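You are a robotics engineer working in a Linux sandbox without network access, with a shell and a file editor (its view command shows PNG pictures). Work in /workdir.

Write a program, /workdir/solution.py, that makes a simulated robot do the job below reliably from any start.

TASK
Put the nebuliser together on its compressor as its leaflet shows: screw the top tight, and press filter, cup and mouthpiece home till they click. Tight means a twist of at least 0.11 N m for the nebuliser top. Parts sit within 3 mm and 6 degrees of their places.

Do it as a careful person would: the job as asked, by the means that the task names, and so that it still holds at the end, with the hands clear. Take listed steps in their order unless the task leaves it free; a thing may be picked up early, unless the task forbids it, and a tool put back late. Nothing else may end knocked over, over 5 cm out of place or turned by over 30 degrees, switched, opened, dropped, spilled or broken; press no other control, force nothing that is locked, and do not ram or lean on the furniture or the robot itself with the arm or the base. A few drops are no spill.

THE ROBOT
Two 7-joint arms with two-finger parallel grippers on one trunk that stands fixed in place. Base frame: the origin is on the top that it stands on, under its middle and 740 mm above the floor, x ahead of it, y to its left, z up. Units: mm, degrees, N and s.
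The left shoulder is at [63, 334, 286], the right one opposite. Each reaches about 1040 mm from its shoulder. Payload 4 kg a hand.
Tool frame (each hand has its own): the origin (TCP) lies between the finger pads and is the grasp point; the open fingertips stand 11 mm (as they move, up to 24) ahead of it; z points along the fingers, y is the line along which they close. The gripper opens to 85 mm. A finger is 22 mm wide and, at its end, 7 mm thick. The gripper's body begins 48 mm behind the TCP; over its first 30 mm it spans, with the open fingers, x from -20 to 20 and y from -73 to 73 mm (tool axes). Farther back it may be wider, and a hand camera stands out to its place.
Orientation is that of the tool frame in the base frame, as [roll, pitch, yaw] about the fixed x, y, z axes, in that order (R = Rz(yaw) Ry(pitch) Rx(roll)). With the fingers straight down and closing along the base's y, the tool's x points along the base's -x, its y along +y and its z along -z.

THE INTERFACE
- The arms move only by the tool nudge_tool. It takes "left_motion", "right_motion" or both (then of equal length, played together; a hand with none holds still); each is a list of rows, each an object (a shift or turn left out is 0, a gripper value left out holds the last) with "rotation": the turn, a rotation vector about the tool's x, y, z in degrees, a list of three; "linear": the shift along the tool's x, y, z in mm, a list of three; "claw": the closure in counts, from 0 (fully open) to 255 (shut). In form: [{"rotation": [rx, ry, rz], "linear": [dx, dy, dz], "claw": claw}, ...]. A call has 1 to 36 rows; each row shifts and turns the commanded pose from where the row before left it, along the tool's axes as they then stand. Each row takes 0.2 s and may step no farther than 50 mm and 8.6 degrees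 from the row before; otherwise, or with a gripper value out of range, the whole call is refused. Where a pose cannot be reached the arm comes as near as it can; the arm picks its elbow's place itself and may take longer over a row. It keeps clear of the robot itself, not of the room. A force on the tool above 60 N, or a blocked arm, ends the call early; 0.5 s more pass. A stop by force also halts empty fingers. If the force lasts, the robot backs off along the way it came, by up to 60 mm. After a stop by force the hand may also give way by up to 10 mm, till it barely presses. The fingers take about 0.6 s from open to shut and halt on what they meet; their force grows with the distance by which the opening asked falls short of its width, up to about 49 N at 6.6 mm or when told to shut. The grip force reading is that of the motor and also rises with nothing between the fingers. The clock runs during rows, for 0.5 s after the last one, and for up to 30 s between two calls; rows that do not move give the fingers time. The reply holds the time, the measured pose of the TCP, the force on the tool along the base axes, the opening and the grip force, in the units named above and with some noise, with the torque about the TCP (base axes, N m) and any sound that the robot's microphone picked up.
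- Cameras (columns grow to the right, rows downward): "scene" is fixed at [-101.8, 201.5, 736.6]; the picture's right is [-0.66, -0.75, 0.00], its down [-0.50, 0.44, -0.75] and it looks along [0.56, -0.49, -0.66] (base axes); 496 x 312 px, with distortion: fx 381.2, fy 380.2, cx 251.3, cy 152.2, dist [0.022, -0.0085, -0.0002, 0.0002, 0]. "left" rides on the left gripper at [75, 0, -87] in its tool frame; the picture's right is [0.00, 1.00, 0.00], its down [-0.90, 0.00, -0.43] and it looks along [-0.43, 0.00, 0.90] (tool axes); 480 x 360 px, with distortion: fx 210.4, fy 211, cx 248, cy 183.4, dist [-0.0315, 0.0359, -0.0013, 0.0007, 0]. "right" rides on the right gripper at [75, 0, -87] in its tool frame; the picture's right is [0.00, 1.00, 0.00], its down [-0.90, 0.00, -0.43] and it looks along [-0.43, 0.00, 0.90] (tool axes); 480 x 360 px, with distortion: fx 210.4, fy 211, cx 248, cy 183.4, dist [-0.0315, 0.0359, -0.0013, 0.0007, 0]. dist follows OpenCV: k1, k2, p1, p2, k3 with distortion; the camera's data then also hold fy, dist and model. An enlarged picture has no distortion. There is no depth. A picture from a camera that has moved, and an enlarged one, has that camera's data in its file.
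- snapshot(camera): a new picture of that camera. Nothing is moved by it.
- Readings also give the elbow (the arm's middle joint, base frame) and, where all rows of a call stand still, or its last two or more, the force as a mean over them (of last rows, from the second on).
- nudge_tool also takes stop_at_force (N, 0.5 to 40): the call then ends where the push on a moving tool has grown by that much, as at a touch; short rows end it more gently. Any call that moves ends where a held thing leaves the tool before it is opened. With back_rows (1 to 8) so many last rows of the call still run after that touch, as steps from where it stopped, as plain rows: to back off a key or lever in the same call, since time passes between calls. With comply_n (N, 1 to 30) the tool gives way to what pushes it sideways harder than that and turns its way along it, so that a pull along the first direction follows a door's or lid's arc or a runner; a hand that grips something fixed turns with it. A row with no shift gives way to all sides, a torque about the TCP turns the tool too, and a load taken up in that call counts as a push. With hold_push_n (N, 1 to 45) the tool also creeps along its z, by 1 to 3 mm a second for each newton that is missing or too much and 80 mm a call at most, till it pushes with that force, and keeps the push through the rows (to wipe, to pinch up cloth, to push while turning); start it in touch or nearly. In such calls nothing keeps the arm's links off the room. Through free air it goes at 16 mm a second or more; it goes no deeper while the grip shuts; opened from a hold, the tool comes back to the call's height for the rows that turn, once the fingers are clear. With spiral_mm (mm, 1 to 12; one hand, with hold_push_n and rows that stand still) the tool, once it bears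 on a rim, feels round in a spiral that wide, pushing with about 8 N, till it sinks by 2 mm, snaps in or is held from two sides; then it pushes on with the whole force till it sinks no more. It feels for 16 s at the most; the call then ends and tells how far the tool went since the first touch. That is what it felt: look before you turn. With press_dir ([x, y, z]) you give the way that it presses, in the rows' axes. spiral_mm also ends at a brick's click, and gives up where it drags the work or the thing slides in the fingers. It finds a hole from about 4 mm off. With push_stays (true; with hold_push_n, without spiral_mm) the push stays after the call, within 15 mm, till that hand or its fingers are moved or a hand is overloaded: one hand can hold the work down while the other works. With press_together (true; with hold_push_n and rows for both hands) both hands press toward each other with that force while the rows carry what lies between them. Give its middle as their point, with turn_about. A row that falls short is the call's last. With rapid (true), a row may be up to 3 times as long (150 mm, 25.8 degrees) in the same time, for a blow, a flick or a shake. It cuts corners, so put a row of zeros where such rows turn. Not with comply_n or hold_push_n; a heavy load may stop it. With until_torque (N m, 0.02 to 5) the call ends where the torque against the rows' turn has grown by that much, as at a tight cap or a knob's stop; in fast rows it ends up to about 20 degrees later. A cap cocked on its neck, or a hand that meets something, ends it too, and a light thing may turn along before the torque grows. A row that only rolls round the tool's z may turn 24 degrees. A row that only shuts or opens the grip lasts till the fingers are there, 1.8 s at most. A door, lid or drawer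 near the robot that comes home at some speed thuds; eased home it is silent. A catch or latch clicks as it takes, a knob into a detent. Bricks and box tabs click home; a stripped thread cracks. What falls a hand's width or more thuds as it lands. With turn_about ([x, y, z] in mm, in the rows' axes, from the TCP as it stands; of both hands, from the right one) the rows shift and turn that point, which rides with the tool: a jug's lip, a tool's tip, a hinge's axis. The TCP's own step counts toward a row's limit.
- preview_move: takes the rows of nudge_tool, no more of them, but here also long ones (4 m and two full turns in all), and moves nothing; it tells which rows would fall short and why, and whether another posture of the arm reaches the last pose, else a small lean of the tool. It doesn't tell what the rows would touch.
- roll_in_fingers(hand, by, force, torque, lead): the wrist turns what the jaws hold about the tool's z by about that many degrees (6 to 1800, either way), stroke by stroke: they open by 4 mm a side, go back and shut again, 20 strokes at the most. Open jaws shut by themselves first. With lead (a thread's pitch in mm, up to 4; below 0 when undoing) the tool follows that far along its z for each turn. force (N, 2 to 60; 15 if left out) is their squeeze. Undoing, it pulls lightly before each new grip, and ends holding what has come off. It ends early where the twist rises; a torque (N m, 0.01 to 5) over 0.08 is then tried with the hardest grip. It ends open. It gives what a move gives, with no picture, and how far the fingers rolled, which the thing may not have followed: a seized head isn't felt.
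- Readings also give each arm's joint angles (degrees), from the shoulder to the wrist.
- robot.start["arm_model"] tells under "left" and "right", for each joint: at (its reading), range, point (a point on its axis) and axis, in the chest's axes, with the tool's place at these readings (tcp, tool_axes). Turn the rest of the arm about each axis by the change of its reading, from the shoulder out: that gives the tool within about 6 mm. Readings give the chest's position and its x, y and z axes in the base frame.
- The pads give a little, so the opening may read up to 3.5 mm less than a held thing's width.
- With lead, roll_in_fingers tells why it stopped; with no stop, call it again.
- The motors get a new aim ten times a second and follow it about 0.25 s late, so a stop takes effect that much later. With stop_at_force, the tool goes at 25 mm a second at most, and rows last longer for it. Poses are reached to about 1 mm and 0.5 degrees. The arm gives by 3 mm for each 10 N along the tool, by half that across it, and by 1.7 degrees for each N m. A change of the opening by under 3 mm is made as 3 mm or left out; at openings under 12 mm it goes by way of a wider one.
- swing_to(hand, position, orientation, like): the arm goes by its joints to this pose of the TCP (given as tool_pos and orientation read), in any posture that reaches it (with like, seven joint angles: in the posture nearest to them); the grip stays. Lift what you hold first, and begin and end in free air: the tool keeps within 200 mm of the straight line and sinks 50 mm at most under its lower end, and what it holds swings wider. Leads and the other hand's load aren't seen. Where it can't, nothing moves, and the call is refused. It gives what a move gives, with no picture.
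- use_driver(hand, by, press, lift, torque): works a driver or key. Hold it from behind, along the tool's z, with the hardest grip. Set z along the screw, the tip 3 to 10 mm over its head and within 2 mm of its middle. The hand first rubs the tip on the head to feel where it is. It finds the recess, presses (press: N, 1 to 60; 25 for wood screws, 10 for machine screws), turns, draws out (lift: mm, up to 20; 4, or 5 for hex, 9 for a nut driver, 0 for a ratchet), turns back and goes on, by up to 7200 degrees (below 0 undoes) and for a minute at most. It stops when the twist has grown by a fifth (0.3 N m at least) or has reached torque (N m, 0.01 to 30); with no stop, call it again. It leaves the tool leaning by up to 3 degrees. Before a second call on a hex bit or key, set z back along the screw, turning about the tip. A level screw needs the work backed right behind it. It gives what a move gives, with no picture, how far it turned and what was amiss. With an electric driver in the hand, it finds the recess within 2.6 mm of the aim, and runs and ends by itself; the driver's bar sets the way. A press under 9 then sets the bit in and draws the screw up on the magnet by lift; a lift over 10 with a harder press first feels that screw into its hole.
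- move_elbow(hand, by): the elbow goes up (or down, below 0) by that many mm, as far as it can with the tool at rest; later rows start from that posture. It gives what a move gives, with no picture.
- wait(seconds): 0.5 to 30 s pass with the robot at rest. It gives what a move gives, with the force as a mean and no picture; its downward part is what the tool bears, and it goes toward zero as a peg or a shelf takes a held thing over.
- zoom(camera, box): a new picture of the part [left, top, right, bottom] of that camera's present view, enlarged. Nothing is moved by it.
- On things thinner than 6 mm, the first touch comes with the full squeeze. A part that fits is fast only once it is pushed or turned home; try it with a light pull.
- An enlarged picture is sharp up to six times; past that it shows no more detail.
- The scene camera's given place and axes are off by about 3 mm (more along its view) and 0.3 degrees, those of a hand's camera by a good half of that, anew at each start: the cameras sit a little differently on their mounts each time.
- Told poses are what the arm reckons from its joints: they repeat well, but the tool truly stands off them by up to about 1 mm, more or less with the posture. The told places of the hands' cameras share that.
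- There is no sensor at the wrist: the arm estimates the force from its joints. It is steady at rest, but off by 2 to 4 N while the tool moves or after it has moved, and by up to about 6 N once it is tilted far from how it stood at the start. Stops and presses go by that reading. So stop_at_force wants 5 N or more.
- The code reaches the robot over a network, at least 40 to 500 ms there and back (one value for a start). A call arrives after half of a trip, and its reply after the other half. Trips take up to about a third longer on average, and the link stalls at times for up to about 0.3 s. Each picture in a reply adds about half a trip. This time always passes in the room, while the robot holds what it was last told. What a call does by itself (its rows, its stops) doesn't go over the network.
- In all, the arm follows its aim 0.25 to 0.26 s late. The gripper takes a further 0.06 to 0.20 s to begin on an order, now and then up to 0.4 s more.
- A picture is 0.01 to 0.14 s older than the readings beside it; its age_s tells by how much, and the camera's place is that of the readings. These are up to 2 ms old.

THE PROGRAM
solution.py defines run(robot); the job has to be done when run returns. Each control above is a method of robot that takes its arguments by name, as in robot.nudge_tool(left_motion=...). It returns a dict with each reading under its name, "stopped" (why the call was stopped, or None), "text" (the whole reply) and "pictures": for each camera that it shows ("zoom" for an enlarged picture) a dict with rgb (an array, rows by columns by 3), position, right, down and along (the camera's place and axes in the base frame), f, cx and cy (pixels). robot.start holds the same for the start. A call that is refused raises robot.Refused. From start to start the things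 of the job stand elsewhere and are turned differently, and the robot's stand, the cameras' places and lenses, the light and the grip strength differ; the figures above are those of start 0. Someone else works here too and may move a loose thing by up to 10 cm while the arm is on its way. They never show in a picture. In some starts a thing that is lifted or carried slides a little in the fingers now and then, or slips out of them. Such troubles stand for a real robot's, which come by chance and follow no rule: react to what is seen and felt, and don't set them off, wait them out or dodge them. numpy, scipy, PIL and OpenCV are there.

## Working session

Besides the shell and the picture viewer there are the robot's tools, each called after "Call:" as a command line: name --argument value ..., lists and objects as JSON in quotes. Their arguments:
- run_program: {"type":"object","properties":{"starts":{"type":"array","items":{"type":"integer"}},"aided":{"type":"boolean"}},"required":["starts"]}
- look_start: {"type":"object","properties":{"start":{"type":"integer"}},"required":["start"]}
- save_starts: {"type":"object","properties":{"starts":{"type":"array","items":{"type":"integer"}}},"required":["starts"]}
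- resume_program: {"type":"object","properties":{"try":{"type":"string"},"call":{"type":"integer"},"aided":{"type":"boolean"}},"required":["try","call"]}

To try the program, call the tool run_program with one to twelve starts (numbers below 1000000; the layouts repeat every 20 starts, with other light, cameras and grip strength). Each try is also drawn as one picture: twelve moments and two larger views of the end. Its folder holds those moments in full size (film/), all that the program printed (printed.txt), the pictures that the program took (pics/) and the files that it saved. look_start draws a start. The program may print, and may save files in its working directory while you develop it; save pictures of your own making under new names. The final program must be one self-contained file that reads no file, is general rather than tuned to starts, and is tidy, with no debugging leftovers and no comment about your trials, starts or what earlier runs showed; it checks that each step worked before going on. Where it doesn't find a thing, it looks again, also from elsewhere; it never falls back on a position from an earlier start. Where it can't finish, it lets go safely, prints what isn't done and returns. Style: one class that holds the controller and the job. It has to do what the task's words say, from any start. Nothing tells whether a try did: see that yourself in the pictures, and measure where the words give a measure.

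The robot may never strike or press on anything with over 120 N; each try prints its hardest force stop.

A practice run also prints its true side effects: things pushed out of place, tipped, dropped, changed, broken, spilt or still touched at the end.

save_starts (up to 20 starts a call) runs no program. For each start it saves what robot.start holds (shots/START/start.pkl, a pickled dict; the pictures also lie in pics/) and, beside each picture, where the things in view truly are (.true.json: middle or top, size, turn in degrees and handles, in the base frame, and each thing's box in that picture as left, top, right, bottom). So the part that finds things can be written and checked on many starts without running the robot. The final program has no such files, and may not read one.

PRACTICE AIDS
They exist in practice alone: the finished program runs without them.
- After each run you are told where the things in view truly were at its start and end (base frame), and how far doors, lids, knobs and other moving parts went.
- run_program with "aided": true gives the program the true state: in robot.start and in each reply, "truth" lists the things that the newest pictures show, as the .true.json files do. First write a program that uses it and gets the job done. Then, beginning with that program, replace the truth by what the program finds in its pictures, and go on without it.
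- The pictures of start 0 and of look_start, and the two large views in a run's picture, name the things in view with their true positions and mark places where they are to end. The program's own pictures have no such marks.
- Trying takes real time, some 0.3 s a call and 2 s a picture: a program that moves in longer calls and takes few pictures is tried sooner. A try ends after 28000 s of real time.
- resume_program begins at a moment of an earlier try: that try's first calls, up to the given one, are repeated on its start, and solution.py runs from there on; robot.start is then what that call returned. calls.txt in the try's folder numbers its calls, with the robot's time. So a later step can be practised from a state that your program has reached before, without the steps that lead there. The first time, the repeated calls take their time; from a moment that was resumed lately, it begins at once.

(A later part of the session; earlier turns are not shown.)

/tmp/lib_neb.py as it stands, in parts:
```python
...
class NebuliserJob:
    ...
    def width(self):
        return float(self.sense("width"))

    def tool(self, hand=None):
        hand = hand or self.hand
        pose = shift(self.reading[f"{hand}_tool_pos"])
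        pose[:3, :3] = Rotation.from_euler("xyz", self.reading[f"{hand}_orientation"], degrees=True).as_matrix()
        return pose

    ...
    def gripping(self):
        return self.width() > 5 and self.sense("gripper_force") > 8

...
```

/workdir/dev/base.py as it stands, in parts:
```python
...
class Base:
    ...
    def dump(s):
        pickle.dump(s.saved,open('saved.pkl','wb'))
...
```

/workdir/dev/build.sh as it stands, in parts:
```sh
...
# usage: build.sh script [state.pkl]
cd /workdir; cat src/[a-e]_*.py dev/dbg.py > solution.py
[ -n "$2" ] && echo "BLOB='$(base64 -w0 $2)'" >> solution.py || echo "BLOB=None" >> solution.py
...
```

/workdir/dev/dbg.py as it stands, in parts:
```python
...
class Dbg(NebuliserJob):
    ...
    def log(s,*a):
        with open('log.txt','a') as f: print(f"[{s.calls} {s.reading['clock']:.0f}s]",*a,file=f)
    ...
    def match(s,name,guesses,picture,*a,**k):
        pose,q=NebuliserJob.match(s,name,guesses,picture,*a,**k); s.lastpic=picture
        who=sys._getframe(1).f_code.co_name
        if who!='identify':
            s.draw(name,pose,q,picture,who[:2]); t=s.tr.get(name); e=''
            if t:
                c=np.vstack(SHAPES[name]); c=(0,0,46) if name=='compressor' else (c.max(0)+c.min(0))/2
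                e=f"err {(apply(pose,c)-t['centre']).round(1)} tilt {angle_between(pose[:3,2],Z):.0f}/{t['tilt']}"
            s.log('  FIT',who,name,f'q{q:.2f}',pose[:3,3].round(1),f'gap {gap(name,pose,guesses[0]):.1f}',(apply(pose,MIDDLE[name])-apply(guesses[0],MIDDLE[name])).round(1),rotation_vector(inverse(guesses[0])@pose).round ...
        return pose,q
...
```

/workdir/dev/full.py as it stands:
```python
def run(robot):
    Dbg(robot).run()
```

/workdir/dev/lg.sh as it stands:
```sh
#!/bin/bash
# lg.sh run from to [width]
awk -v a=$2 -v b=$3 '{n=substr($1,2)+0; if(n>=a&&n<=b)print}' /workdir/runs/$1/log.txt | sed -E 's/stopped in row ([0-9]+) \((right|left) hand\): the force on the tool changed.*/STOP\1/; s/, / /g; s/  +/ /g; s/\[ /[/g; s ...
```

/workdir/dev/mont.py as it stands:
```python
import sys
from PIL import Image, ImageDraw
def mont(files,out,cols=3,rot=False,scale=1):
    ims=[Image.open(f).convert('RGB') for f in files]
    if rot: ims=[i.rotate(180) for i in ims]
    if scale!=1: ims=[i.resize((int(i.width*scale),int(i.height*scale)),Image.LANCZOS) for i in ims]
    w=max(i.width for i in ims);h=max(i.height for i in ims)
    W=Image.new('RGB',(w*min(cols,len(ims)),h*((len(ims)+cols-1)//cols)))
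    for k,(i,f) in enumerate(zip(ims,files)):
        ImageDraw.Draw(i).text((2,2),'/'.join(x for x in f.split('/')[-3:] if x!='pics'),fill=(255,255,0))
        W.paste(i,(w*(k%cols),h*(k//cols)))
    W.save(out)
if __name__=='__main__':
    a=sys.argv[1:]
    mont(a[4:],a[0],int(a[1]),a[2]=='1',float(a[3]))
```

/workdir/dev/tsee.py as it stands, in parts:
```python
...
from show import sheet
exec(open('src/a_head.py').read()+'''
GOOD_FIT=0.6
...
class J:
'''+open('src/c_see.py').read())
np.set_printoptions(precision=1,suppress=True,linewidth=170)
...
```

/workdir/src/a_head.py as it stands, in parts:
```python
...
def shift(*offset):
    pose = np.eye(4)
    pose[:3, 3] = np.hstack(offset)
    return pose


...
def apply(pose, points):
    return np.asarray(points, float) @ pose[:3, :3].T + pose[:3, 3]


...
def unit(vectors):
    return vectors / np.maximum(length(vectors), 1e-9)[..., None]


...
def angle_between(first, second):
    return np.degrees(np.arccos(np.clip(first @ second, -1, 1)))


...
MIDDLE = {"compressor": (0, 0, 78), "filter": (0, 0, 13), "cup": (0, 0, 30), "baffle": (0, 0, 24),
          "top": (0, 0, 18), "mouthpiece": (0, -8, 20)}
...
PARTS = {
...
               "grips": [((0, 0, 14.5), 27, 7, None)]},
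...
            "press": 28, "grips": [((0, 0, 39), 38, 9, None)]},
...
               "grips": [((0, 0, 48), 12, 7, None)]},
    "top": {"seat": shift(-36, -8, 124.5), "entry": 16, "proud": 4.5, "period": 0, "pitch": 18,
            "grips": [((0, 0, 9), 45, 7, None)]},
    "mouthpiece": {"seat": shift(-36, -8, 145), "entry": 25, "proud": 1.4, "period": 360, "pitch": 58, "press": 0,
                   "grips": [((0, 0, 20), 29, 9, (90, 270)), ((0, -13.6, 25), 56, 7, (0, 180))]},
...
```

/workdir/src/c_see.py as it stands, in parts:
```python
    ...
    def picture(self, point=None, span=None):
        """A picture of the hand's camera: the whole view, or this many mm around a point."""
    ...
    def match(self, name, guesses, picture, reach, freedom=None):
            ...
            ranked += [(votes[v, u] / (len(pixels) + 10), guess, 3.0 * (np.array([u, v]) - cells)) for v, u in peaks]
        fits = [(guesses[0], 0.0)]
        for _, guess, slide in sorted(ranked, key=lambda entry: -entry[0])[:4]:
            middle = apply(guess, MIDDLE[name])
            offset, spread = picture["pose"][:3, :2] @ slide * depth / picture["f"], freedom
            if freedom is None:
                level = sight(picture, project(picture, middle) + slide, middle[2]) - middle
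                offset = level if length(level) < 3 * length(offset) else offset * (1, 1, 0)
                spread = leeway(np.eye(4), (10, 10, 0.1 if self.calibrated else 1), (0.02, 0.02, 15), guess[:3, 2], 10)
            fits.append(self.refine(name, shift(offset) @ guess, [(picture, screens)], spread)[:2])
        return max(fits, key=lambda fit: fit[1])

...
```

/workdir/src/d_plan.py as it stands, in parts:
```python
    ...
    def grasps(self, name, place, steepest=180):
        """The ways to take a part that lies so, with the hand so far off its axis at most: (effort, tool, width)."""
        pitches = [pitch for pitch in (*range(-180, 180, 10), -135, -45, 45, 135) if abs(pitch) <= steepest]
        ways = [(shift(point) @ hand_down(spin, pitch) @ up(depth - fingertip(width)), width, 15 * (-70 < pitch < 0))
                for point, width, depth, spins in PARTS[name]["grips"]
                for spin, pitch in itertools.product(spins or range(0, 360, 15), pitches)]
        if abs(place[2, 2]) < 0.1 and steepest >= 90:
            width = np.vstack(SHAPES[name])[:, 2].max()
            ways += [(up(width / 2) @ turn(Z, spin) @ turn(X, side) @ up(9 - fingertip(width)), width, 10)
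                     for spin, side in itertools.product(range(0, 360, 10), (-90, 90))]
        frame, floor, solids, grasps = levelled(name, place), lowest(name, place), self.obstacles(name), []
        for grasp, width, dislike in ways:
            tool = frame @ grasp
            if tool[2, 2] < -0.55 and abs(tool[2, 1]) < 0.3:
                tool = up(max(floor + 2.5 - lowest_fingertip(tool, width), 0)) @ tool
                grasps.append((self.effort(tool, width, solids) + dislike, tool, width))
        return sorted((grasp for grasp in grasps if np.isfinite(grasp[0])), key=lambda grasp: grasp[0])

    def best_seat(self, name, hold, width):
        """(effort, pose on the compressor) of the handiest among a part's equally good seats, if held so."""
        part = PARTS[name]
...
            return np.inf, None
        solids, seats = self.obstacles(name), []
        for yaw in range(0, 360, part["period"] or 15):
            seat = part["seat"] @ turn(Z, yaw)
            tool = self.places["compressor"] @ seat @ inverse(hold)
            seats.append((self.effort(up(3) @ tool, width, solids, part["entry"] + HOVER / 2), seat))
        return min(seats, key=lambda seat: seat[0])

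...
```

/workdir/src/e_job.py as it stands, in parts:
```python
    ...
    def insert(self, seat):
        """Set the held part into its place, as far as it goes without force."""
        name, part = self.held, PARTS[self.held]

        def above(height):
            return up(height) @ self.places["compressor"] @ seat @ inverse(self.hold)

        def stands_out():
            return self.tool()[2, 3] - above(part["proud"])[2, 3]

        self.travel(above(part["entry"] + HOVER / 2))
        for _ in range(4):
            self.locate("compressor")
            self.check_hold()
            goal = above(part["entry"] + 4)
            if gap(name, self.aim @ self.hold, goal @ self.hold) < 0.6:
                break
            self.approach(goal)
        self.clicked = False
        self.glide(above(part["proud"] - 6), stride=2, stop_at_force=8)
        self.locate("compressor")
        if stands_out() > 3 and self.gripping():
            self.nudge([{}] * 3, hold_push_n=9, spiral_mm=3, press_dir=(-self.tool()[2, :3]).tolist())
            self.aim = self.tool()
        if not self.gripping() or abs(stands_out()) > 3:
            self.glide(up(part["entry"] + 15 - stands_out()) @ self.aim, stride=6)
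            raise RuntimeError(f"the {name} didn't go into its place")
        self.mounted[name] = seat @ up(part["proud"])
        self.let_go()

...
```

```bash
cd /workdir && r=runs/022_start0; grep "^\[174 " $r/log.txt | cut -c150-400; dev/lg.sh 022_start0 180 196 170 | grep -v "confirm [ftcm][iouo][lpu]"; grep -h "FIT inspect" runs/022*/log.txt | cut -c1-150; python3 dev/mont.py view/a.png 3 1 1 $r/m171* $r/m173* $r/m316* $r/m318* $r/m360* $r/m367*
```

```text
irst touch: [1.5, -2.0, 0.1]', 'stopped in row 3 (right hand): it sank and bears again, or is held from two sides; the commanded pose is now t']
[181] FIT confirm compressor q0.84 [289.8 -82.6 -0. ] gap 0.9 [-0.1 0.8 -0. ] [0. -0. -0.1] err [-0.2 0.4 -0. ] tilt 0/0
[181] >> insert
[182] swing [326.2 -78.1 236.0] [-179.8 0.0 39.7] F [0.8 -0.6 -0.8] Tz 0.03 w 12.6 32.6 
[183] FIT confirm compressor q0.92 [289.9 -83.7 0.1] gap 1.1 [0.1 -1.1 0.1] [0. 0. 0.] err [-0.1 -0.7 0.1] tilt 0/0
[184] FIT check_hold baffle q0.90 [325.9 -77. 167.8] gap 3.3 [-0.2 0.4 -2.9] [1.1 0.5 0. ] err [0.3 0.6 0.8] tilt 1/1
[185] nudge stop [325.6 -79.4 208.3] [179.2 -0.1 39.6] F [-0.6 1.2 -1.1] Tz 0.2 w 12.6 32.3 
[186] FIT confirm compressor q0.93 [290.2 -83.1 0.1] gap 0.7 [0.3 0.5 0. ] [-0. -0. -0.] err [0.2 -0.1 0.1] tilt 0/0
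[187] FIT check_hold baffle q0.88 [327.1 -78.2 140.9] gap 1.8 [1.1 1. 0.8] [0.2 0.2 0. ] err [0.4 0.8 1.9] tilt 0/0
[188] nudge stop [325.7 -79.4 208.3] [179.2 -0.1 39.6] F [-0.5 1.4 -1.2] Tz 0.17 w 12.6 32.1 
[189] FIT confirm compressor q0.93 [290.2 -83.2 0. ] gap 0.1 [-0. -0.1 0. ] [0. -0. 0.] err [0.2 -0.2 0. ] tilt 0/0
[190] FIT check_hold baffle q0.86 [327.2 -78.2 141. ] gap 1.8 [1. 1. 0.8] [0.1 0.3 0. ] err [0.4 0.9 2. ] tilt 1/0
[191] nudge stop [326.7 -79.3 167.4] [179.2 -0.1 39.6] F [0.0 1.1 1.6] Tz 0.03 w 12.6 32.7 ['STOP24
[192] FIT confirm compressor q0.92 [290. -83. 0.] gap 0.3 [-0.2 0.2 0. ] [0. 0. -0.] err [-0. -0. 0.] tilt 0/0
[193] nudge [326.7 -79.3 167.3] [179.2 -0.1 39.6] F [0.1 1.1 0.9] Tz 0.05 w 25.2 0.0 
[194] nudge [325.6 -78.9 237.6] [179.2 -0.1 39.6] F [-1.1 0.2 0.1] Tz 0.14 w 25.2 0.1 
[195] FIT inspect baffle q0.53 [326.6 -79.6 96.8] gap 1.7 [0. -1.1 -1.2] [-0. -0. -0.] err [-1.4 -0.6 -1.2] tilt 0/0
[195] >> advance top
[195] >> survey compressor top
[196] swing [400.2 -200.4 320.7] [-179.9 0.0 -0.1] F [-1.0 1.1 -0.6] Tz -0.05 w 25.2 0.2 
[51 75s]   FIT inspect filter q0.88 [247.8 -63.8  80.6] gap 0.7 [-0.   0.   0.7] [0. 0. 0.] err [-0.2  0.2  1.1] tilt 0/0
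[60 88s]   FIT inspect filter q0.86 [247.8 -63.7  78.9] gap 0.4 [-0.   0.   0.4] [0. 0. 0.] err [-0.2  0.3  0.4] tilt 0/0
[94 144s]   FIT inspect cup q0.90 [326.6 -78.8  79.5] gap 0.2 [-0.   0.   0.1] [-0.  -0.  -0.5] err [-0.4  0.2  0.5] tilt 0/0
[104 158s]   FIT inspect cup q0.91 [326.6 -78.8  79. ] gap 1.0 [-0.1  0.1  1. ] [ 0.  -0.   0.7] err [-0.4  0.2  1. ] tilt 0/0
[195 266s]   FIT inspect baffle q0.53 [326.6 -79.6  96.8] gap 1.7 [ 0.  -1.1 -1.2] [-0. -0. -0.] err [-1.4 -0.6 -1.2] tilt 0/0
[225 298s]   FIT inspect top q0.92 [327.  -78.9 129.1] gap 0.1 [ 0.  -0.   0.1] [ 0. -0. -0.] err [-0.   0.1  0.6] tilt 0/0
[280 389s]   FIT inspect top q0.93 [326.8 -79.3 124.7] gap 0.2 [-0.  -0.   0.2] [-0. -0.  0.] err [-0.1 -0.3  0.2] tilt 0/0
[55 101s]   FIT inspect filter q0.87 [412.1 -25.7  80.4] gap 0.4 [ 0.  -0.   0.4] [-0. -0.  0.] err [ 0.1 -0.7  0.9] tilt 0/0
[66 121s]   FIT inspect filter q0.86 [412.2 -25.4  78.5] gap 0.1 [0.1 0.  0. ] [-0.  0.  0.] err [ 0.2 -0.4 -0. ] tilt 0/0
[98 184s]   FIT inspect cup q0.94 [ 433.5 -103.1   80. ] gap 0.6 [ 0.  -0.1  0.6] [ 0.  -0.1 -0.3] err [ 0.6 -0.1  1. ] tilt 0/0
[108 203s]   FIT inspect cup q0.92 [ 433.6 -102.9   79. ] gap 1.1 [ 0.  -0.2  1. ] [ 0.  -0.1  0.1] err [0.7 0.1 1. ] tilt 0/0
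[137 249s]   FIT inspect baffle q0.41 [ 431.8 -104.1   99.3] gap 2.5 [-1.8 -1.2  1.2] [0. 0. 0.] err [-1.2 -1.1  1.3] tilt 0/0
[166 293s]   FIT inspect top q0.93 [ 433.7 -103.1  129. ] gap 0.1 [ 0.  -0.1  0. ] [-0. -0.  0.] err [ 0.7 -0.1  0.5] tilt 0/0
[223 401s]   FIT inspect top q0.91 [ 433.6 -103.2  124.6] gap 0.1 [-0.  -0.1  0. ] [ 0. -0.  0.] err [ 0.6 -0.2  0.1] tilt 0/0
```

View /workdir/view/a.png

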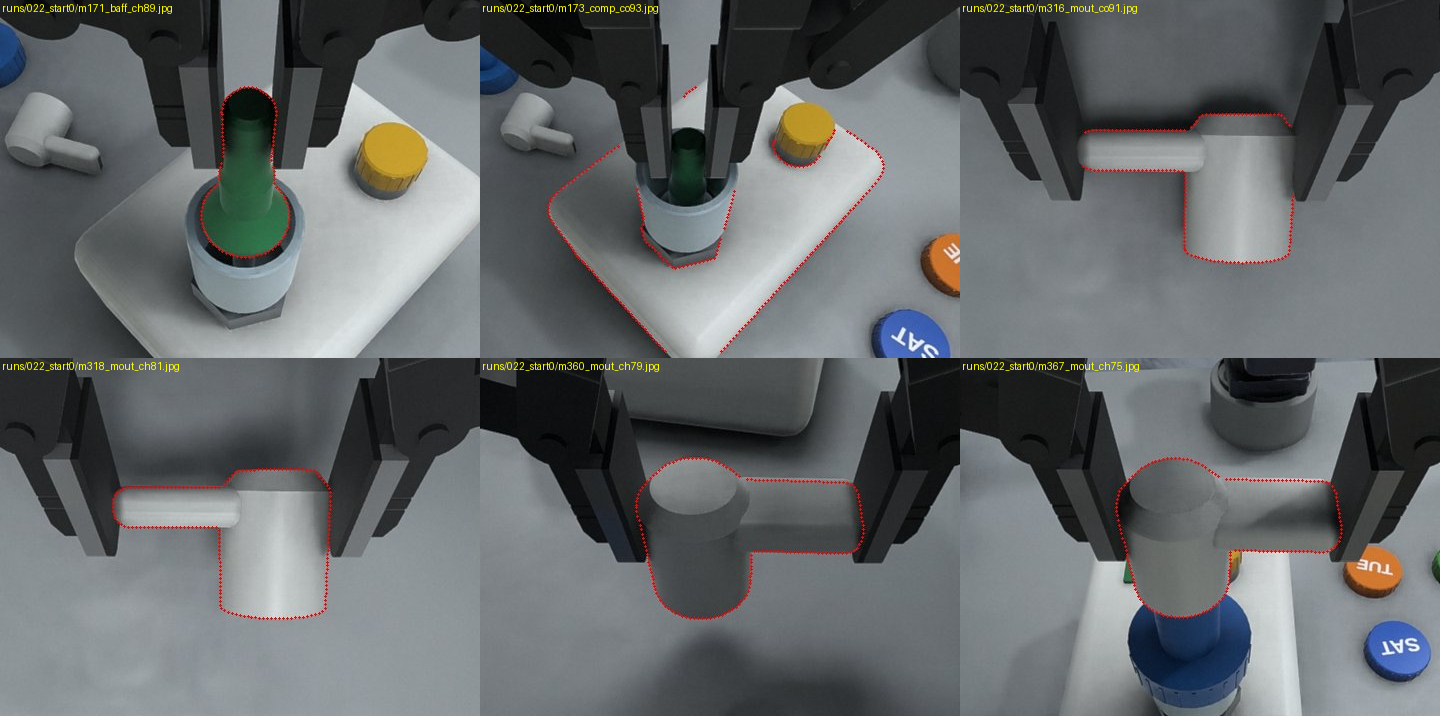

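```bash
cd /workdir && python3 - <<'E'
s=open('src/a_head.py').read()
s=s.replace('shift(-36, -8, 145), "entry": 25','shift(-36, -8, 154), "entry": 16').replace('shift(-36, -8, 124.5), "entry": 16','shift(-36, -8, 124.5), "entry": 12')
open('src/a_head.py','w').write(s)
s=open('src/c_see.py').read()
s=s.replace('''(0.02, 0.02, 15), guess[:3, 2], 10)''','''(0.02, 0.02, 15),
                                guess[:3, 2], 10 * (name == "cup"))''')
open('src/c_see.py','w').write(s)
s=open('src/d_plan.py').read()
s=s.replace('''        part = PARTS[name]
        if angle_between(hold[:3, 2], -Z) > part["pitch"]:''','''        part, view = PARTS[name], unit(self.arms[self.hand]["mount"][:3, 3] - apply(hold, MIDDLE[name]))
        if angle_between(hold[:3, 2], -Z) > part["pitch"] or angle_between(hold[:3, 2], view) < 20:''')
s=s.replace("15 * (-70 < pitch < 0))","8 * (-70 < pitch < 0) + width / 8)")
s=s.replace("width, 10)\n","width, 15)\n")
open('src/d_plan.py','w').write(s)
s=open('src/e_job.py').read()
s=s.replace('''        if stands_out() > 3 and self.gripping():''','''        play = min((part["entry"] - part["proud"]) / 2, 7)
        if stands_out() > play and self.gripping():''').replace("abs(stands_out()) > 3:","abs(stands_out()) > play:")
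open('src/e_job.py','w').write(s)
s=open('dev/dbg.py').read()
s=s.replace('''            s.log('  FIT',who''','''            if who=='check_hold':
                if t: e+=f" olderr {(apply(guesses[0],c)-t['centre']).round(1)} {angle_between(guesses[0][:3,2],Z):.0f}"
                pickle.dump(dict(name=name,tool=s.tool(),hold=s.hold,width=s.width(),t=t,pic={k:v for k,v in picture.items() if k in('pose','f','centre','size','rgb')}),open(f'hold{s.calls:03d}.pkl','wb'))
            s.log('  FIT',who''')
open('dev/dbg.py','w').write(s)
E
dev/build.sh dev/full.py
```

```text
(no output)
```

Call:
run_program --starts '[8,1,2,3]' --aided true

```text
start 8: the program ran to its end; ended at 476 s after 305 calls; force stops 0; side effects: none; picture: runs/023_start8/film.png
truly, at the start (base frame, mm): nebuliser compressor middle [413.0, -72.0, 46.0], turned 111.0 degrees; green baffle middle [192.0, 3.0, 28.0], turned 91.0 degrees; yellow air filter middle [290.0, -77.0, 11.0], turned 82.0 degrees; medicine cup middle [243.0, -206.0, 19.0], turned -61.0 degrees; nebuliser top middle [364.0, -302.0, 23.0], turned 52.0 degrees; white mouthpiece middle [138.0, -78.0, 13.0], turned 167.0 degrees; nebuliser leaflet middle [623.0, -189.0, 133.0], turned -90.0 degrees; yellow pot lid middle [400.0, 107.0, 6.0], turned -65.0 degrees; blue pot lid middle [323.0, 108.0, 6.0], turned -87.0 degrees; teal pot lid middle [469.0, 183.0, 6.0], turned -54.0 degrees; red pot lid middle [398.0, 182.0, 6.0], turned -76.0 degrees; purple pot lid middle [322.0, 181.0, 6.0], turned -98.0 degrees; orange pot lid middle [254.0, 109.0, 6.0], turned -109.0 degrees; green pot lid middle [256.0, 180.0, 6.0], turned -120.0 degrees
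truly, at the end (base frame, mm): nebuliser compressor middle [413.0, -72.0, 46.0], turned 111.0 degrees; green baffle middle [192.0, 3.0, 28.0], turned 91.0 degrees; yellow air filter middle [412.0, -25.0, 89.0], turned 88.0 degrees; medicine cup middle [300.0, -201.0, 19.0], turned 30.0 degrees; nebuliser top middle [364.0, -302.0, 23.0], turned 52.0 degrees; white mouthpiece middle [138.0, -78.0, 13.0], turned 167.0 degrees; nebuliser leaflet middle [623.0, -189.0, 133.0], turned -90.0 degrees; carousel base middle [358.0, 340.0, 41.0], turned -90.0 degrees; carousel leaflet middle [627.0, 380.0, 133.0], turned -90.0 degrees; yellow pot lid middle [400.0, 107.0, 6.0], turned -65.0 degrees; purple pot lid middle [322.0, 181.0, 6.0], turned -98.0 degrees; red pot lid middle [398.0, 182.0, 6.0], turned -76.0 degrees; blue pot lid middle [323.0, 108.0, 6.0], turned -87.0 degrees; green pot lid middle [256.0, 180.0, 6.0], turned -120.0 degrees
(cup laid down)
(cup laid down)
(cup laid down)
(cup laid down)
(cup laid down)
(cup laid down)
(cup laid down)
(cup laid down)
(cup laid down)
(cup laid down)
done: ['filter']

start 1: the program ran to its end; ended at 665 s after 428 calls; force stops 0; side effects: none; picture: runs/023_start1/film.png
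truly, at the start (base frame, mm): nebuliser compressor middle [356.0, -196.0, 46.0], turned 30.0 degrees; green baffle middle [203.0, -327.0, 28.0], turned 86.0 degrees; yellow air filter middle [424.0, -373.0, 11.0], turned -34.0 degrees; medicine cup middle [149.0, -76.0, 19.0], turned -90.0 degrees; nebuliser top middle [183.0, -186.0, 23.0], turned 21.0 degrees; white mouthpiece middle [223.0, -110.0, 13.0], turned 88.0 degrees; yellow pot lid middle [400.0, 7.0, 6.0], turned -65.0 degrees; teal pot lid middle [469.0, 83.0, 6.0], turned -54.0 degrees; red pot lid middle [398.0, 82.0, 6.0], turned -76.0 degrees; blue pot lid middle [323.0, 8.0, 6.0], turned -87.0 degrees; purple pot lid middle [322.0, 81.0, 6.0], turned -98.0 degrees; nebuliser leaflet middle [612.0, -285.0, 133.0], turned -91.0 degrees; orange pot lid middle [254.0, 9.0, 6.0], turned -109.0 degrees; green pot lid middle [256.0, 80.0, 6.0], turned -120.0 degrees
truly, at the end (base frame, mm): nebuliser compressor middle [356.0, -196.0, 46.0], turned 29.0 degrees; yellow air filter middle [402.0, -189.0, 89.0], turned -4.0 degrees; medicine cup middle [329.0, -221.0, 107.0], turned 92.0 degrees; nebuliser top middle [329.0, -221.0, 147.0], turned -133.0 degrees; white mouthpiece middle [336.0, -233.0, 170.0], turned 32.0 degrees; nebuliser leaflet middle [612.0, -285.0, 133.0], turned -91.0 degrees; yellow pot lid middle [400.0, 7.0, 6.0], turned -65.0 degrees; blue pot lid middle [323.0, 8.0, 6.0], turned -87.0 degrees; orange pot lid middle [254.0, 9.0, 6.0], turned -109.0 degrees; carousel base middle [358.0, 240.0, 41.0], turned -90.0 degrees; red pot lid middle [398.0, 82.0, 6.0], turned -76.0 degrees; teal pot lid middle [469.0, 83.0, 6.0], turned -54.0 degrees; purple pot lid middle [322.0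, 81.0, 6.0], turned -98.0 degrees; carousel leaflet middle [627.0, 280.0, 133.0], turned -90.0 degrees; green pot lid middle [256.0, 80.0, 6.0], turned -120.0 degrees; grey locking disc middle [318.0, 580.0, 9.0], turned -90.0 degrees
(cup laid down)
[82] cup: the hand met something on its way
(cup laid down)
[135] cup: the cup didn't go into its place
[149] cup: the cup didn't go into its place
(baffle laid down)
(top laid down)
(mouthpiece laid down)
(mouthpiece laid down)
[414] mouthpiece: the mouthpiece didn't click home
done: ['filter', 'cup', 'baffle', 'top', 'mouthpiece']

start 2: the program ran to its end; ended at 658 s after 458 calls; force stops 0; side effects: none; picture: runs/023_start2/film.png
truly, at the start (base frame, mm): nebuliser compressor middle [360.0, -162.0, 46.0], turned 139.0 degrees; green baffle middle [293.0, -12.0, 28.0], turned -161.0 degrees; yellow air filter middle [254.0, -370.0, 11.0], turned 117.0 degrees; medicine cup middle [195.0, -113.0, 19.0], turned -146.0 degrees; nebuliser top middle [210.0, -250.0, 23.0], turned 50.0 degrees; white mouthpiece middle [353.0, -379.0, 13.0], turned 137.0 degrees; nebuliser leaflet middle [577.0, -210.0, 133.0], turned -90.0 degrees; yellow pot lid middle [350.0, 57.0, 6.0], turned -65.0 degrees; teal pot lid middle [419.0, 133.0, 6.0], turned -54.0 degrees; red pot lid middle [348.0, 132.0, 6.0], turned -76.0 degrees; blue pot lid middle [273.0, 58.0, 6.0], turned -87.0 degrees; purple pot lid middle [272.0, 131.0, 6.0], turned -98.0 degrees
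truly, at the end (base frame, mm): nebuliser compressor middle [360.0, -162.0, 46.0], turned 139.0 degrees; yellow air filter middle [337.0, -121.0, 89.0], turned 153.0 degrees; medicine cup middle [393.0, -179.0, 107.0], turned -163.0 degrees; nebuliser top middle [393.0, -179.0, 147.0], turned -40.0 degrees; white mouthpiece middle [402.0, -169.0, 170.0], turned 140.0 degrees; nebuliser leaflet middle [577.0, -210.0, 133.0], turned -90.0 degrees; carousel leaflet middle [577.0, 330.0, 133.0], turned -90.0 degrees; carousel base middle [308.0, 290.0, 41.0], turned -90.0 degrees; yellow pot lid middle [350.0, 57.0, 6.0], turned -65.0 degrees; blue pot lid middle [273.0, 58.0, 6.0], turned -87.0 degrees
(cup laid down)
(cup laid down)
[122] cup: the cup is no longer where it was
(cup laid down)
[153] cup: the right arm was stopped on its way
(cup laid down)
(cup laid down)
(top laid down)
(mouthpiece laid down)
[444] mouthpiece: the mouthpiece didn't click home
done: ['filter', 'cup', 'baffle', 'top', 'mouthpiece']

start 3: the program ran to its end; ended at 358 s after 264 calls; force stops 0; side effects: neb mouth is still touched; picture: runs/023_start3/film.png
truly, at the start (base frame, mm): nebuliser compressor middle [361.0, -233.0, 46.0], turned 122.0 degrees; green baffle middle [225.0, -65.0, 28.0], turned -120.0 degrees; yellow air filter middle [288.0, -394.0, 11.0], turned 111.0 degrees; medicine cup middle [298.0, -83.0, 19.0], turned -51.0 degrees; nebuliser top middle [149.0, -84.0, 23.0], turned -113.0 degrees; white mouthpiece middle [206.0, -319.0, 13.0], turned -20.0 degrees; nebuliser leaflet middle [584.0, -163.0, 133.0], turned -93.0 degrees; yellow pot lid middle [400.0, 57.0, 6.0], turned -65.0 degrees; blue pot lid middle [323.0, 58.0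, 6.0], turned -87.0 degrees; teal pot lid middle [469.0, 133.0, 6.0], turned -54.0 degrees; red pot lid middle [398.0, 132.0, 6.0], turned -76.0 degrees; orange pot lid middle [254.0, 59.0, 6.0], turned -109.0 degrees; purple pot lid middle [322.0, 131.0, 6.0], turned -98.0 degrees; green pot lid middle [256.0, 130.0, 6.0], turned -120.0 degrees
truly, at the end (base frame, mm): nebuliser compressor middle [361.0, -233.0, 46.0], turned 122.0 degrees; green baffle middle [386.0, -260.0, 126.0], turned -163.0 degrees; yellow air filter middle [351.0, -187.0, 89.0], turned 143.0 degrees; medicine cup middle [386.0, -259.0, 107.0], turned 60.0 degrees; nebuliser top middle [386.0, -259.0, 147.0], turned 39.0 degrees; white mouthpiece middle [413.0, -200.0, 311.0], turned 180.0 degrees; nebuliser leaflet middle [584.0, -163.0, 133.0], turned -93.0 degrees; carousel base middle [358.0, 290.0, 41.0], turned -90.0 degrees; yellow pot lid middle [400.0, 57.0, 6.0], turned -65.0 degrees; blue pot lid middle [323.0, 58.0, 6.0], turned -87.0 degrees; orange pot lid middle [254.0, 59.0, 6.0], turned -109.0 degrees; carousel leaflet middle [627.0, 330.0, 133.0], turned -90.0 degrees
(mouthpiece laid down)
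[235] mouthpiece: the hand met something on its way
[239] mouthpiece: there is no room to lay the mouthpiece down
[242] mouthpiece: there is no room to lay the mouthpiece down
[245] mouthpiece: there is no room to lay the mouthpiece down
[248] mouthpiece: there is no room to lay the mouthpiece down
[251] mouthpiece: there is no room to lay the mouthpiece down
[254] mouthpiece: there is no room to lay the mouthpiece down
[257] mouthpiece: there is no room to lay the mouthpiece down
[260] mouthpiece: there is no room to lay the mouthpiece down
[263] mouthpiece: there is no room to lay the mouthpiece down
done: ['filter', 'cup', 'baffle', 'top']
```

```bash
cd /workdir && wc -l src/*.py dev/*.py && cat src/a_head.py
```

```text
  325 src/a_head.py
  133 src/b_ctl.py
  184 src/c_see.py
  133 src/d_plan.py
  258 src/e_job.py
   72 dev/base.py
   68 dev/dbg.py
   20 dev/e1.py
   23 dev/e2.py
   26 dev/e3.py
   25 dev/e4.py
   27 dev/e5.py
   15 dev/e6.py
    2 dev/full.py
   72 dev/geo.py
   29 dev/kin.py
   68 dev/mo.py
   15 dev/mont.py
   17 dev/off.py
   83 dev/shape.py
   15 dev/show.py
   38 dev/tplan.py
   39 dev/tsee.py
   30 dev/x1.py
    6 dev/x2.py
    5 dev/x3.py
   47 dev/xc.py
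 1775 total
"""Assemble the nebuliser on its compressor: filter, cup, baffle, top, mouthpiece.

Things are located by fitting their outlines to pictures of the working hand's camera.
Poses are 4 x 4 matrices in the base frame, in mm and degrees. A part's own frame has
its origin under its middle and z along its axis, as it stands in the finished device.
"""
import itertools

import cv2
import numpy as np
from scipy.spatial.transform import Rotation

X, Y, Z = np.eye(3)


def shift(*offset):
    pose = np.eye(4)
    pose[:3, 3] = np.hstack(offset)
    return pose


def up(height):
    return shift(0, 0, height)


def turn(axis, degrees=1.0):
    pose = np.eye(4)
    pose[:3, :3] = cv2.Rodrigues(np.radians(degrees) * np.asarray(axis, float))[0]
    return pose


def inverse(pose):
    return np.linalg.inv(pose)


def apply(pose, points):
    return np.asarray(points, float) @ pose[:3, :3].T + pose[:3, 3]


def length(vectors):
    return np.linalg.norm(vectors, axis=-1)


def unit(vectors):
    return vectors / np.maximum(length(vectors), 1e-9)[..., None]


def bearing(vector):
    return np.degrees(np.arctan2(vector[1], vector[0]))


def angle_between(first, second):
    return np.degrees(np.arccos(np.clip(first @ second, -1, 1)))


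def rotation_vector(pose):
    return Rotation.from_matrix(pose[:3, :3]).as_rotvec(degrees=True)


def hand_down(heading, lean=0.0):
    """Fingers down and leaning toward the heading; the camera is on the side away from it."""
    return turn(Z, heading) @ turn(Y, 180 - lean)


def lathe(*profile, sides=40, centre=(0, 0), phase=0):
    """Corners of the convex solid with these (radius, height) rings."""
    angles = np.radians(phase + np.arange(sides) * 360 / sides)
    ring = np.c_[np.cos(angles), np.sin(angles), np.zeros(sides)]
    return np.vstack([radius * ring + (*centre, height) for radius, height in profile])


def block(centre, half, rounding=0.0):
    """Corners of a box, with rounded edges if asked."""
    angles = np.radians(np.linspace(0, 90, 5 if rounding else 1))
    bulge = np.array([(np.cos(a) * np.cos(b), np.sin(a) * np.cos(b), np.sin(b)) for a in angles for b in angles])
    corner = np.array(half) + rounding * (bulge - 1)
    return np.vstack([centre + signs * corner for signs in itertools.product((-1, 1), repeat=3)])


# Each thing as a union of convex pieces.
DECK = 78.0
HOUSING = block((0, 0, DECK / 2), (80, 60, DECK / 2), 12)
SWITCH = (44, 29, 79.4)
SHAPES = {
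    "compressor": [lathe((20.8, 78), (20.8, 92), sides=6, centre=(-36, -8), phase=30),
                   lathe((13, 78), (13, 86.9), centre=(44, -16)), block(SWITCH, (11.9, 6.9, 1.4), 0.6)],
    "filter": [lathe((8.9, 0), (8.9, 8.5)), lathe((13.5, 8.5), (13.5, 20), (12, 21))],
    "cup": [lathe((15.1, 0), (15.1, 14), sides=6), lathe((14.6, 14), (19, 19.2), (19, 56.8), (18.2, 58))],
    "baffle": [lathe((13.4, 0), (13.4, 1.9), (7.4, 12)), lathe((7.4, 12), (7.4, 26), (6, 30)),
               lathe((6, 30), (6, 53.5), (4.5, 56))],
    "top": [lathe((22.5, 0), (22.5, 16)), lathe((10.9, 16), (10.9, 44), (9.6, 45))],
    "mouthpiece": [lathe((14.5, 0), (14.5, 31.1), (10.3, 36)), block((0, -20.85, 27), (9.9, 20.85, 5), 3.9)],
}
MIDDLE = {"compressor": (0, 0, 78), "filter": (0, 0, 13), "cup": (0, 0, 30), "baffle": (0, 0, 24),
          "top": (0, 0, 18), "mouthpiece": (0, -8, 20)}

# The ways in which a part can lie on the table: (tilt of its axis, spin about it).
RESTS = {
    "filter": [(0, 0), (180, 0), (90, 0), (62, 0)],
    "cup": [(90, 0), (90, 20), (90, 40), (0, 0), (180, 0)],
    "baffle": [(0, 0), (98.2, 0)],
    "top": [(0, 0), (112.5, 0), (90, 0), (180, 0)],
    "mouthpiece": [(90, 86), (90, -86), (0, 0), (180, 0), (51, 0), (170, 0)],
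}

# The parts in the leaflet's order. seat: pose on the compressor; entry: way from first contact to the seat;
# proud: how far over the seat it comes to rest unpressed; period: the turn after which it fits again (0 if
# round); pitch: how far off its axis the hand may be to mount it; press: opening of the fingers that press it
# home; grips: (point on the part, width, how far the fingertips pass the point, spins that are possible).
PARTS = {
    "filter": {"seat": shift(44, -16, 78.5), "entry": 9, "proud": 1.4, "period": 0, "pitch": 18, "press": 0,
               "grips": [((0, 0, 14.5), 27, 7, None)]},
    "cup": {"seat": shift(-36, -8, 78) @ turn(Z, 30), "entry": 14, "proud": 1.4, "period": 60, "pitch": 58,
            "press": 28, "grips": [((0, 0, 39), 38, 9, None)]},
    "baffle": {"seat": shift(-36, -8, 98), "entry": 38, "proud": 0, "period": 0, "pitch": 18,
               "grips": [((0, 0, 48), 12, 7, None)]},
    "top": {"seat": shift(-36, -8, 124.5), "entry": 12, "proud": 4.5, "period": 0, "pitch": 18,
            "grips": [((0, 0, 9), 45, 7, None)]},
    "mouthpiece": {"seat": shift(-36, -8, 154), "entry": 16, "proud": 1.4, "period": 360, "pitch": 58, "press": 0,
                   "grips": [((0, 0, 20), 29, 9, (90, 270)), ((0, -13.6, 25), 56, 7, (0, 180))]},
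}
THREAD_TURN = 540.0
THREAD_LEAD = 3.0
TIGHT_TWIST = 0.2
PRESS_LIMIT = 52.0

TABLE = ((-20, 570), (-520, 170))
# What the hands keep out of: the trunk, the camera's mast, the wall and the workplace on the left.
SURROUNDINGS = [(shift(0, 0, 0), (72, 45, 130)), (shift(-40, 20, 0), (60, 45, 1000)),
                (shift(850, 0, 0), (200, 1500, 1500)), (shift(0, 480, 0), (1500, 200, 1500)),
                (shift(0, 330, 0), (1500, 200, 90)), (shift(564, 330, 43) @ turn(Y, 28), (100, 260, 205))]
PARKS = {"left": shift(330, 380, 400) @ hand_down(70), "right": shift(250, -640, 400) @ hand_down(150)}
LOOKOUTS = [shift(400, -200, 320) @ hand_down(180), shift(230, -110, 290) @ hand_down(180),
            shift(290, -360, 290) @ hand_down(180), shift(330, 0, 310) @ hand_down(200),
            shift(400, -350, 310) @ hand_down(120), shift(170, -130, 260) @ hand_down(240)]
MAX_ZOOM = 6.0
SPOT_HEIGHT = 16.0
GOOD_FIT = 0.68
FAIR_FIT = 0.5
JAW_PLAY = 13.0
HOVER = 70.0


def project(picture, points):
    local = apply(inverse(picture["pose"]), points)
    return picture["f"] * local[..., :2] / np.maximum(local[..., 2:], 5) + picture["centre"]


def sight(picture, pixel, height):
    """The point at this height that the pixel shows."""
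    origin = picture["pose"][:3, 3]
    ray = picture["pose"][:3, :3] @ np.r_[(pixel - picture["centre"]) / picture["f"], 1]
    return origin + ray * (height - origin[2]) / min(ray[2], -1e-3)


def sample(image, pixels, interpolation=cv2.INTER_LINEAR):
    return cv2.remap(image, pixels.astype(np.float32), None, interpolation, borderMode=cv2.BORDER_REPLICATE)


def outline(picture, layers, pose, screens=(), spacing=4.0):
    """Points, pixels and outward normals along the visible outlines, and the share that is visible.

    Each layer is a union of convex pieces and hides the layers after it; screens hide them all.
    """
    def hull(corners):
        pixels = project(picture, corners)
        order = cv2.convexHull(pixels.astype(np.float32), returnPoints=False)[:, 0]
        order = np.r_[order, order[0]]
        sides = np.diff(pixels[order], axis=0)
        normals = unit(sides[:, ::-1] * (1, -1))
        return corners[order], np.r_[0, np.cumsum(length(sides))], normals, (pixels[order[1:]] * normals).sum(1)

    hulls = [hull(corners) for corners in screens]
    found = []
    for layer in layers:
        own = [hull(apply(pose, corners)) for corners in layer]
        hulls += own
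        for corners, run, normals, _ in own:
            stations = np.arange(0, run[-1], max(spacing, run[-1] / 400))
            points = np.column_stack([np.interp(stations, run, column) for column in corners.T])
            pixels = project(picture, points)
            seen = ((pixels > 4) & (pixels < picture["size"] - 5)).all(1)
            outer = np.ones(len(points), bool)
            for index, (other, _, sides, offsets) in enumerate(hulls):
                if other is not corners:
                    keep = seen if index < len(screens) else outer
                    keep &= (pixels @ sides.T - offsets).max(1) > 1
            facing = normals[np.searchsorted(run, stations, "right") - 1]
            found.append(np.c_[points, pixels, facing, seen][outer])
    found = np.vstack(found)
    visible = found[found[:, 7] > 0]
    return visible[:, :3], visible[:, 3:5], visible[:, 5:7], len(visible) / len(found)


def nearest_edges(picture, pixels, normals, reach):
    """How far along each normal the likeliest edge lies, and how surely it is one and not a shadow's."""
    steps = np.arange(-reach - 5, reach + 5.1, 0.5)
    profile = sample(picture["tone"], pixels[:, None] + steps[:, None] * normals[:, None], cv2.INTER_CUBIC)
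    slope = length(profile[:, 4:] - profile[:, :-4]) / (2 * picture["grain"])
    before, here, after, steps = slope[:, 7:-9], slope[:, 8:-8], slope[:, 9:-7], steps[10:-10]
    crisp = (here >= np.maximum(before, after)) * (here - 2 * np.minimum(slope[:, :-16], slope[:, 16:]))
    merit = np.minimum(crisp, 8 + 0.05 * crisp) * np.exp(-(steps / reach) ** 2)
    best = np.arange(len(pixels)), merit.argmax(1)
    bend = np.minimum(before[best] - 2 * here[best] + after[best], -1e-6)
    misses = steps[best[1]] + np.clip((before[best] - after[best]) / (4 * bend), -0.5, 0.5)
    return misses, np.clip(crisp[best] / 2 - 0.25, 0, 1)


def edge_maps(picture):
    """Evidence of crisp edges at a third of the picture's size, for eight directions of the normal."""
    across, down = (cv2.Sobel(picture["tone"], -1, *order, scale=0.125) for order in ((1, 0), (0, 1)))
    angles = np.arange(8, dtype=np.float32) * np.pi / 8
    slopes = [length(np.cos(angle) * across + np.sin(angle) * down) / picture["grain"] for angle in angles]
    maps = []
    for index, slope in enumerate(slopes):
        soft = cv2.morphologyEx(slope, cv2.MORPH_OPEN, cv2.getStructuringElement(cv2.MORPH_ELLIPSE, (9, 9)))
        evidence = np.clip((slope - 2 * soft - 1.5 * slopes[index - 4] - 1) / 3, 0, 1)
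        evidence = cv2.dilate(cv2.GaussianBlur(evidence, (0, 0), 1), np.ones((5, 5)))
        maps.append(cv2.GaussianBlur(evidence, (0, 0), 2)[::3, ::3])
    return maps


def tint(picture, name):
    """How much each pixel looks like the thing, or like its switch for the compressor."""
    colour = picture["tone"] - np.log(cv2.medianBlur(picture["rgb"], 75) + np.float32(25))
    red, green, blue = np.moveaxis(colour, 2, 0)
    if name in ("compressor", "baffle"):
        return green - np.maximum(red, blue)
    if name == "filter":
        return np.minimum(red, green) - blue
    if name == "top":
        return blue - np.maximum(red, green)
    if name == "clutter":
        return np.ptp(colour, axis=2) - 0.3
    vivid = cv2.dilate(np.uint8(np.ptp(colour, axis=2) > 0.4), np.ones((7, 7)))
    return np.minimum(length(cv2.Laplacian(picture["tone"], -1, ksize=3)), 0.25) * (1 - vivid)


def lowest(name, pose):
    return apply(pose, HOUSING if name == "compressor" else np.vstack(SHAPES[name]))[:, 2].min()


def grounded(name, pose):
    """The pose, brought into touch with the table or the compressor's deck if it is nearly so."""
    drop = min(-lowest(name, pose), DECK - lowest(name, pose), key=abs)
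    return up(drop) @ pose if abs(drop) < 10 else pose


def resting(name, place, heading, tilt, spin):
    """The pose of a part that lies on this place with its middle over it."""
    pose = shift(place) @ turn(Z, heading) @ turn(X, tilt) @ turn(Z, spin) @ inverse(shift(MIDDLE[name]))
    return up(place[2] - lowest(name, pose)) @ pose


def levelled(name, pose):
    """The pose without that turn about its own axis which makes no odds to the fingers."""
    if PARTS[name]["period"] == 360:
        return pose
    return pose @ turn(Z, bearing(pose[2] if abs(pose[2, 2]) < 0.99 else pose[0]))


def gap(name, first, second):
    """How far apart two poses put a thing, at the point where they differ most."""
    corners = np.vstack(SHAPES[name])
    return length(apply(first, corners) - apply(second, corners)).max()


def leeway(frame, shifts, turns, axis=Z, spin=0.0):
    """Covariance of a pose: spreads along and about the frame's axes, and about one more axis."""
    spread = np.zeros((6, 7))
    spread[:3, :3] = frame[:3, :3] * shifts
    spread[3:, 3:] = np.c_[frame[:3, :3] * turns, axis * spin]
    return spread @ spread.T


def fingertip(width):
    """How far the fingertips stand ahead of the TCP at this opening."""
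    return np.sqrt(57.0 ** 2 - (width / 2 - 6.1) ** 2) - 32.9


def lowest_fingertip(tool, width):
    return apply(tool, block((0, 0, fingertip(width)), (11, width / 2 + 10, 0)))[:, 2].min()


def hand_blocks(width):
    """The pieces of the gripper that its camera sees, in the tool frame."""
    half, tip = width / 2, fingertip(width)
    finger = [block((0, half + 6.5, tip - 22), (11.5, 6.5, 23)), block((0, half + 18, tip - 58), (18, 22, 20))]
    return finger + [piece * (1, -1, 1) for piece in finger] + [block((0, 0, -62), (20, 45, 14))]


def hand_spheres(width):
    """Spheres (x, y, z, radius) in the tool frame that cover the hand, its cameras and the wrist."""
    half, tip = width / 2, fingertip(width)
    finger = [(x, half + 3.5, tip - z, 3.5) for x in (-8, 0, 8) for z in (3, 11, 19, 27, 35)]
    finger += [(0, half + 6.5, tip - z, 7) for z in (13, 23, 33)]
    finger += [(0, half + 15, tip - 50, 18), (0, (half + 70) / 2, tip / 2 - 58, 22), (0, 55, -68, 23)]
    body = [(0, 0, -72, 25), (0, 28, -85, 28), (0, -28, -85, 28), (-40, 0, -104, 28), (80, 0, -102, 26)]
    body += [(58, y, -155, 28) for y in (-25, 0, 25)] + [(0, 0, -z, 52) for z in range(135, 320, 36)]
    return np.array(finger + [(x, -y, z, radius) for x, y, z, radius in finger] + body)


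def solid(pose, *size):
    """An obstacle about this pose: a cylinder (radius, half height) or a box (three half sizes)."""
    return inverse(pose), np.array(size, float)


def bounding_solid(pose, corners):
    middle, half = (corners.max(0) + corners.min(0)) / 2, np.ptp(corners, axis=0) / 2
    is_round = abs(half[0] - half[1]) < 0.15 * half[0]
    return solid(pose @ shift(middle), *((half[:2].max(), half[2]) if is_round else half))


def clearance(spheres, solids):
    least = np.inf
    for into, size in solids:
        local = np.abs(apply(into, spheres[:, :3]))
        if len(size) == 2:
            local = np.column_stack([np.hypot(local[:, 0], local[:, 1]), local[:, 2]])
        beyond = local - size
        distance = length(np.maximum(beyond, 0)) + np.minimum(beyond.max(1), 0)
        least = min(least, (distance - spheres[:, 3]).min())
    return least
```

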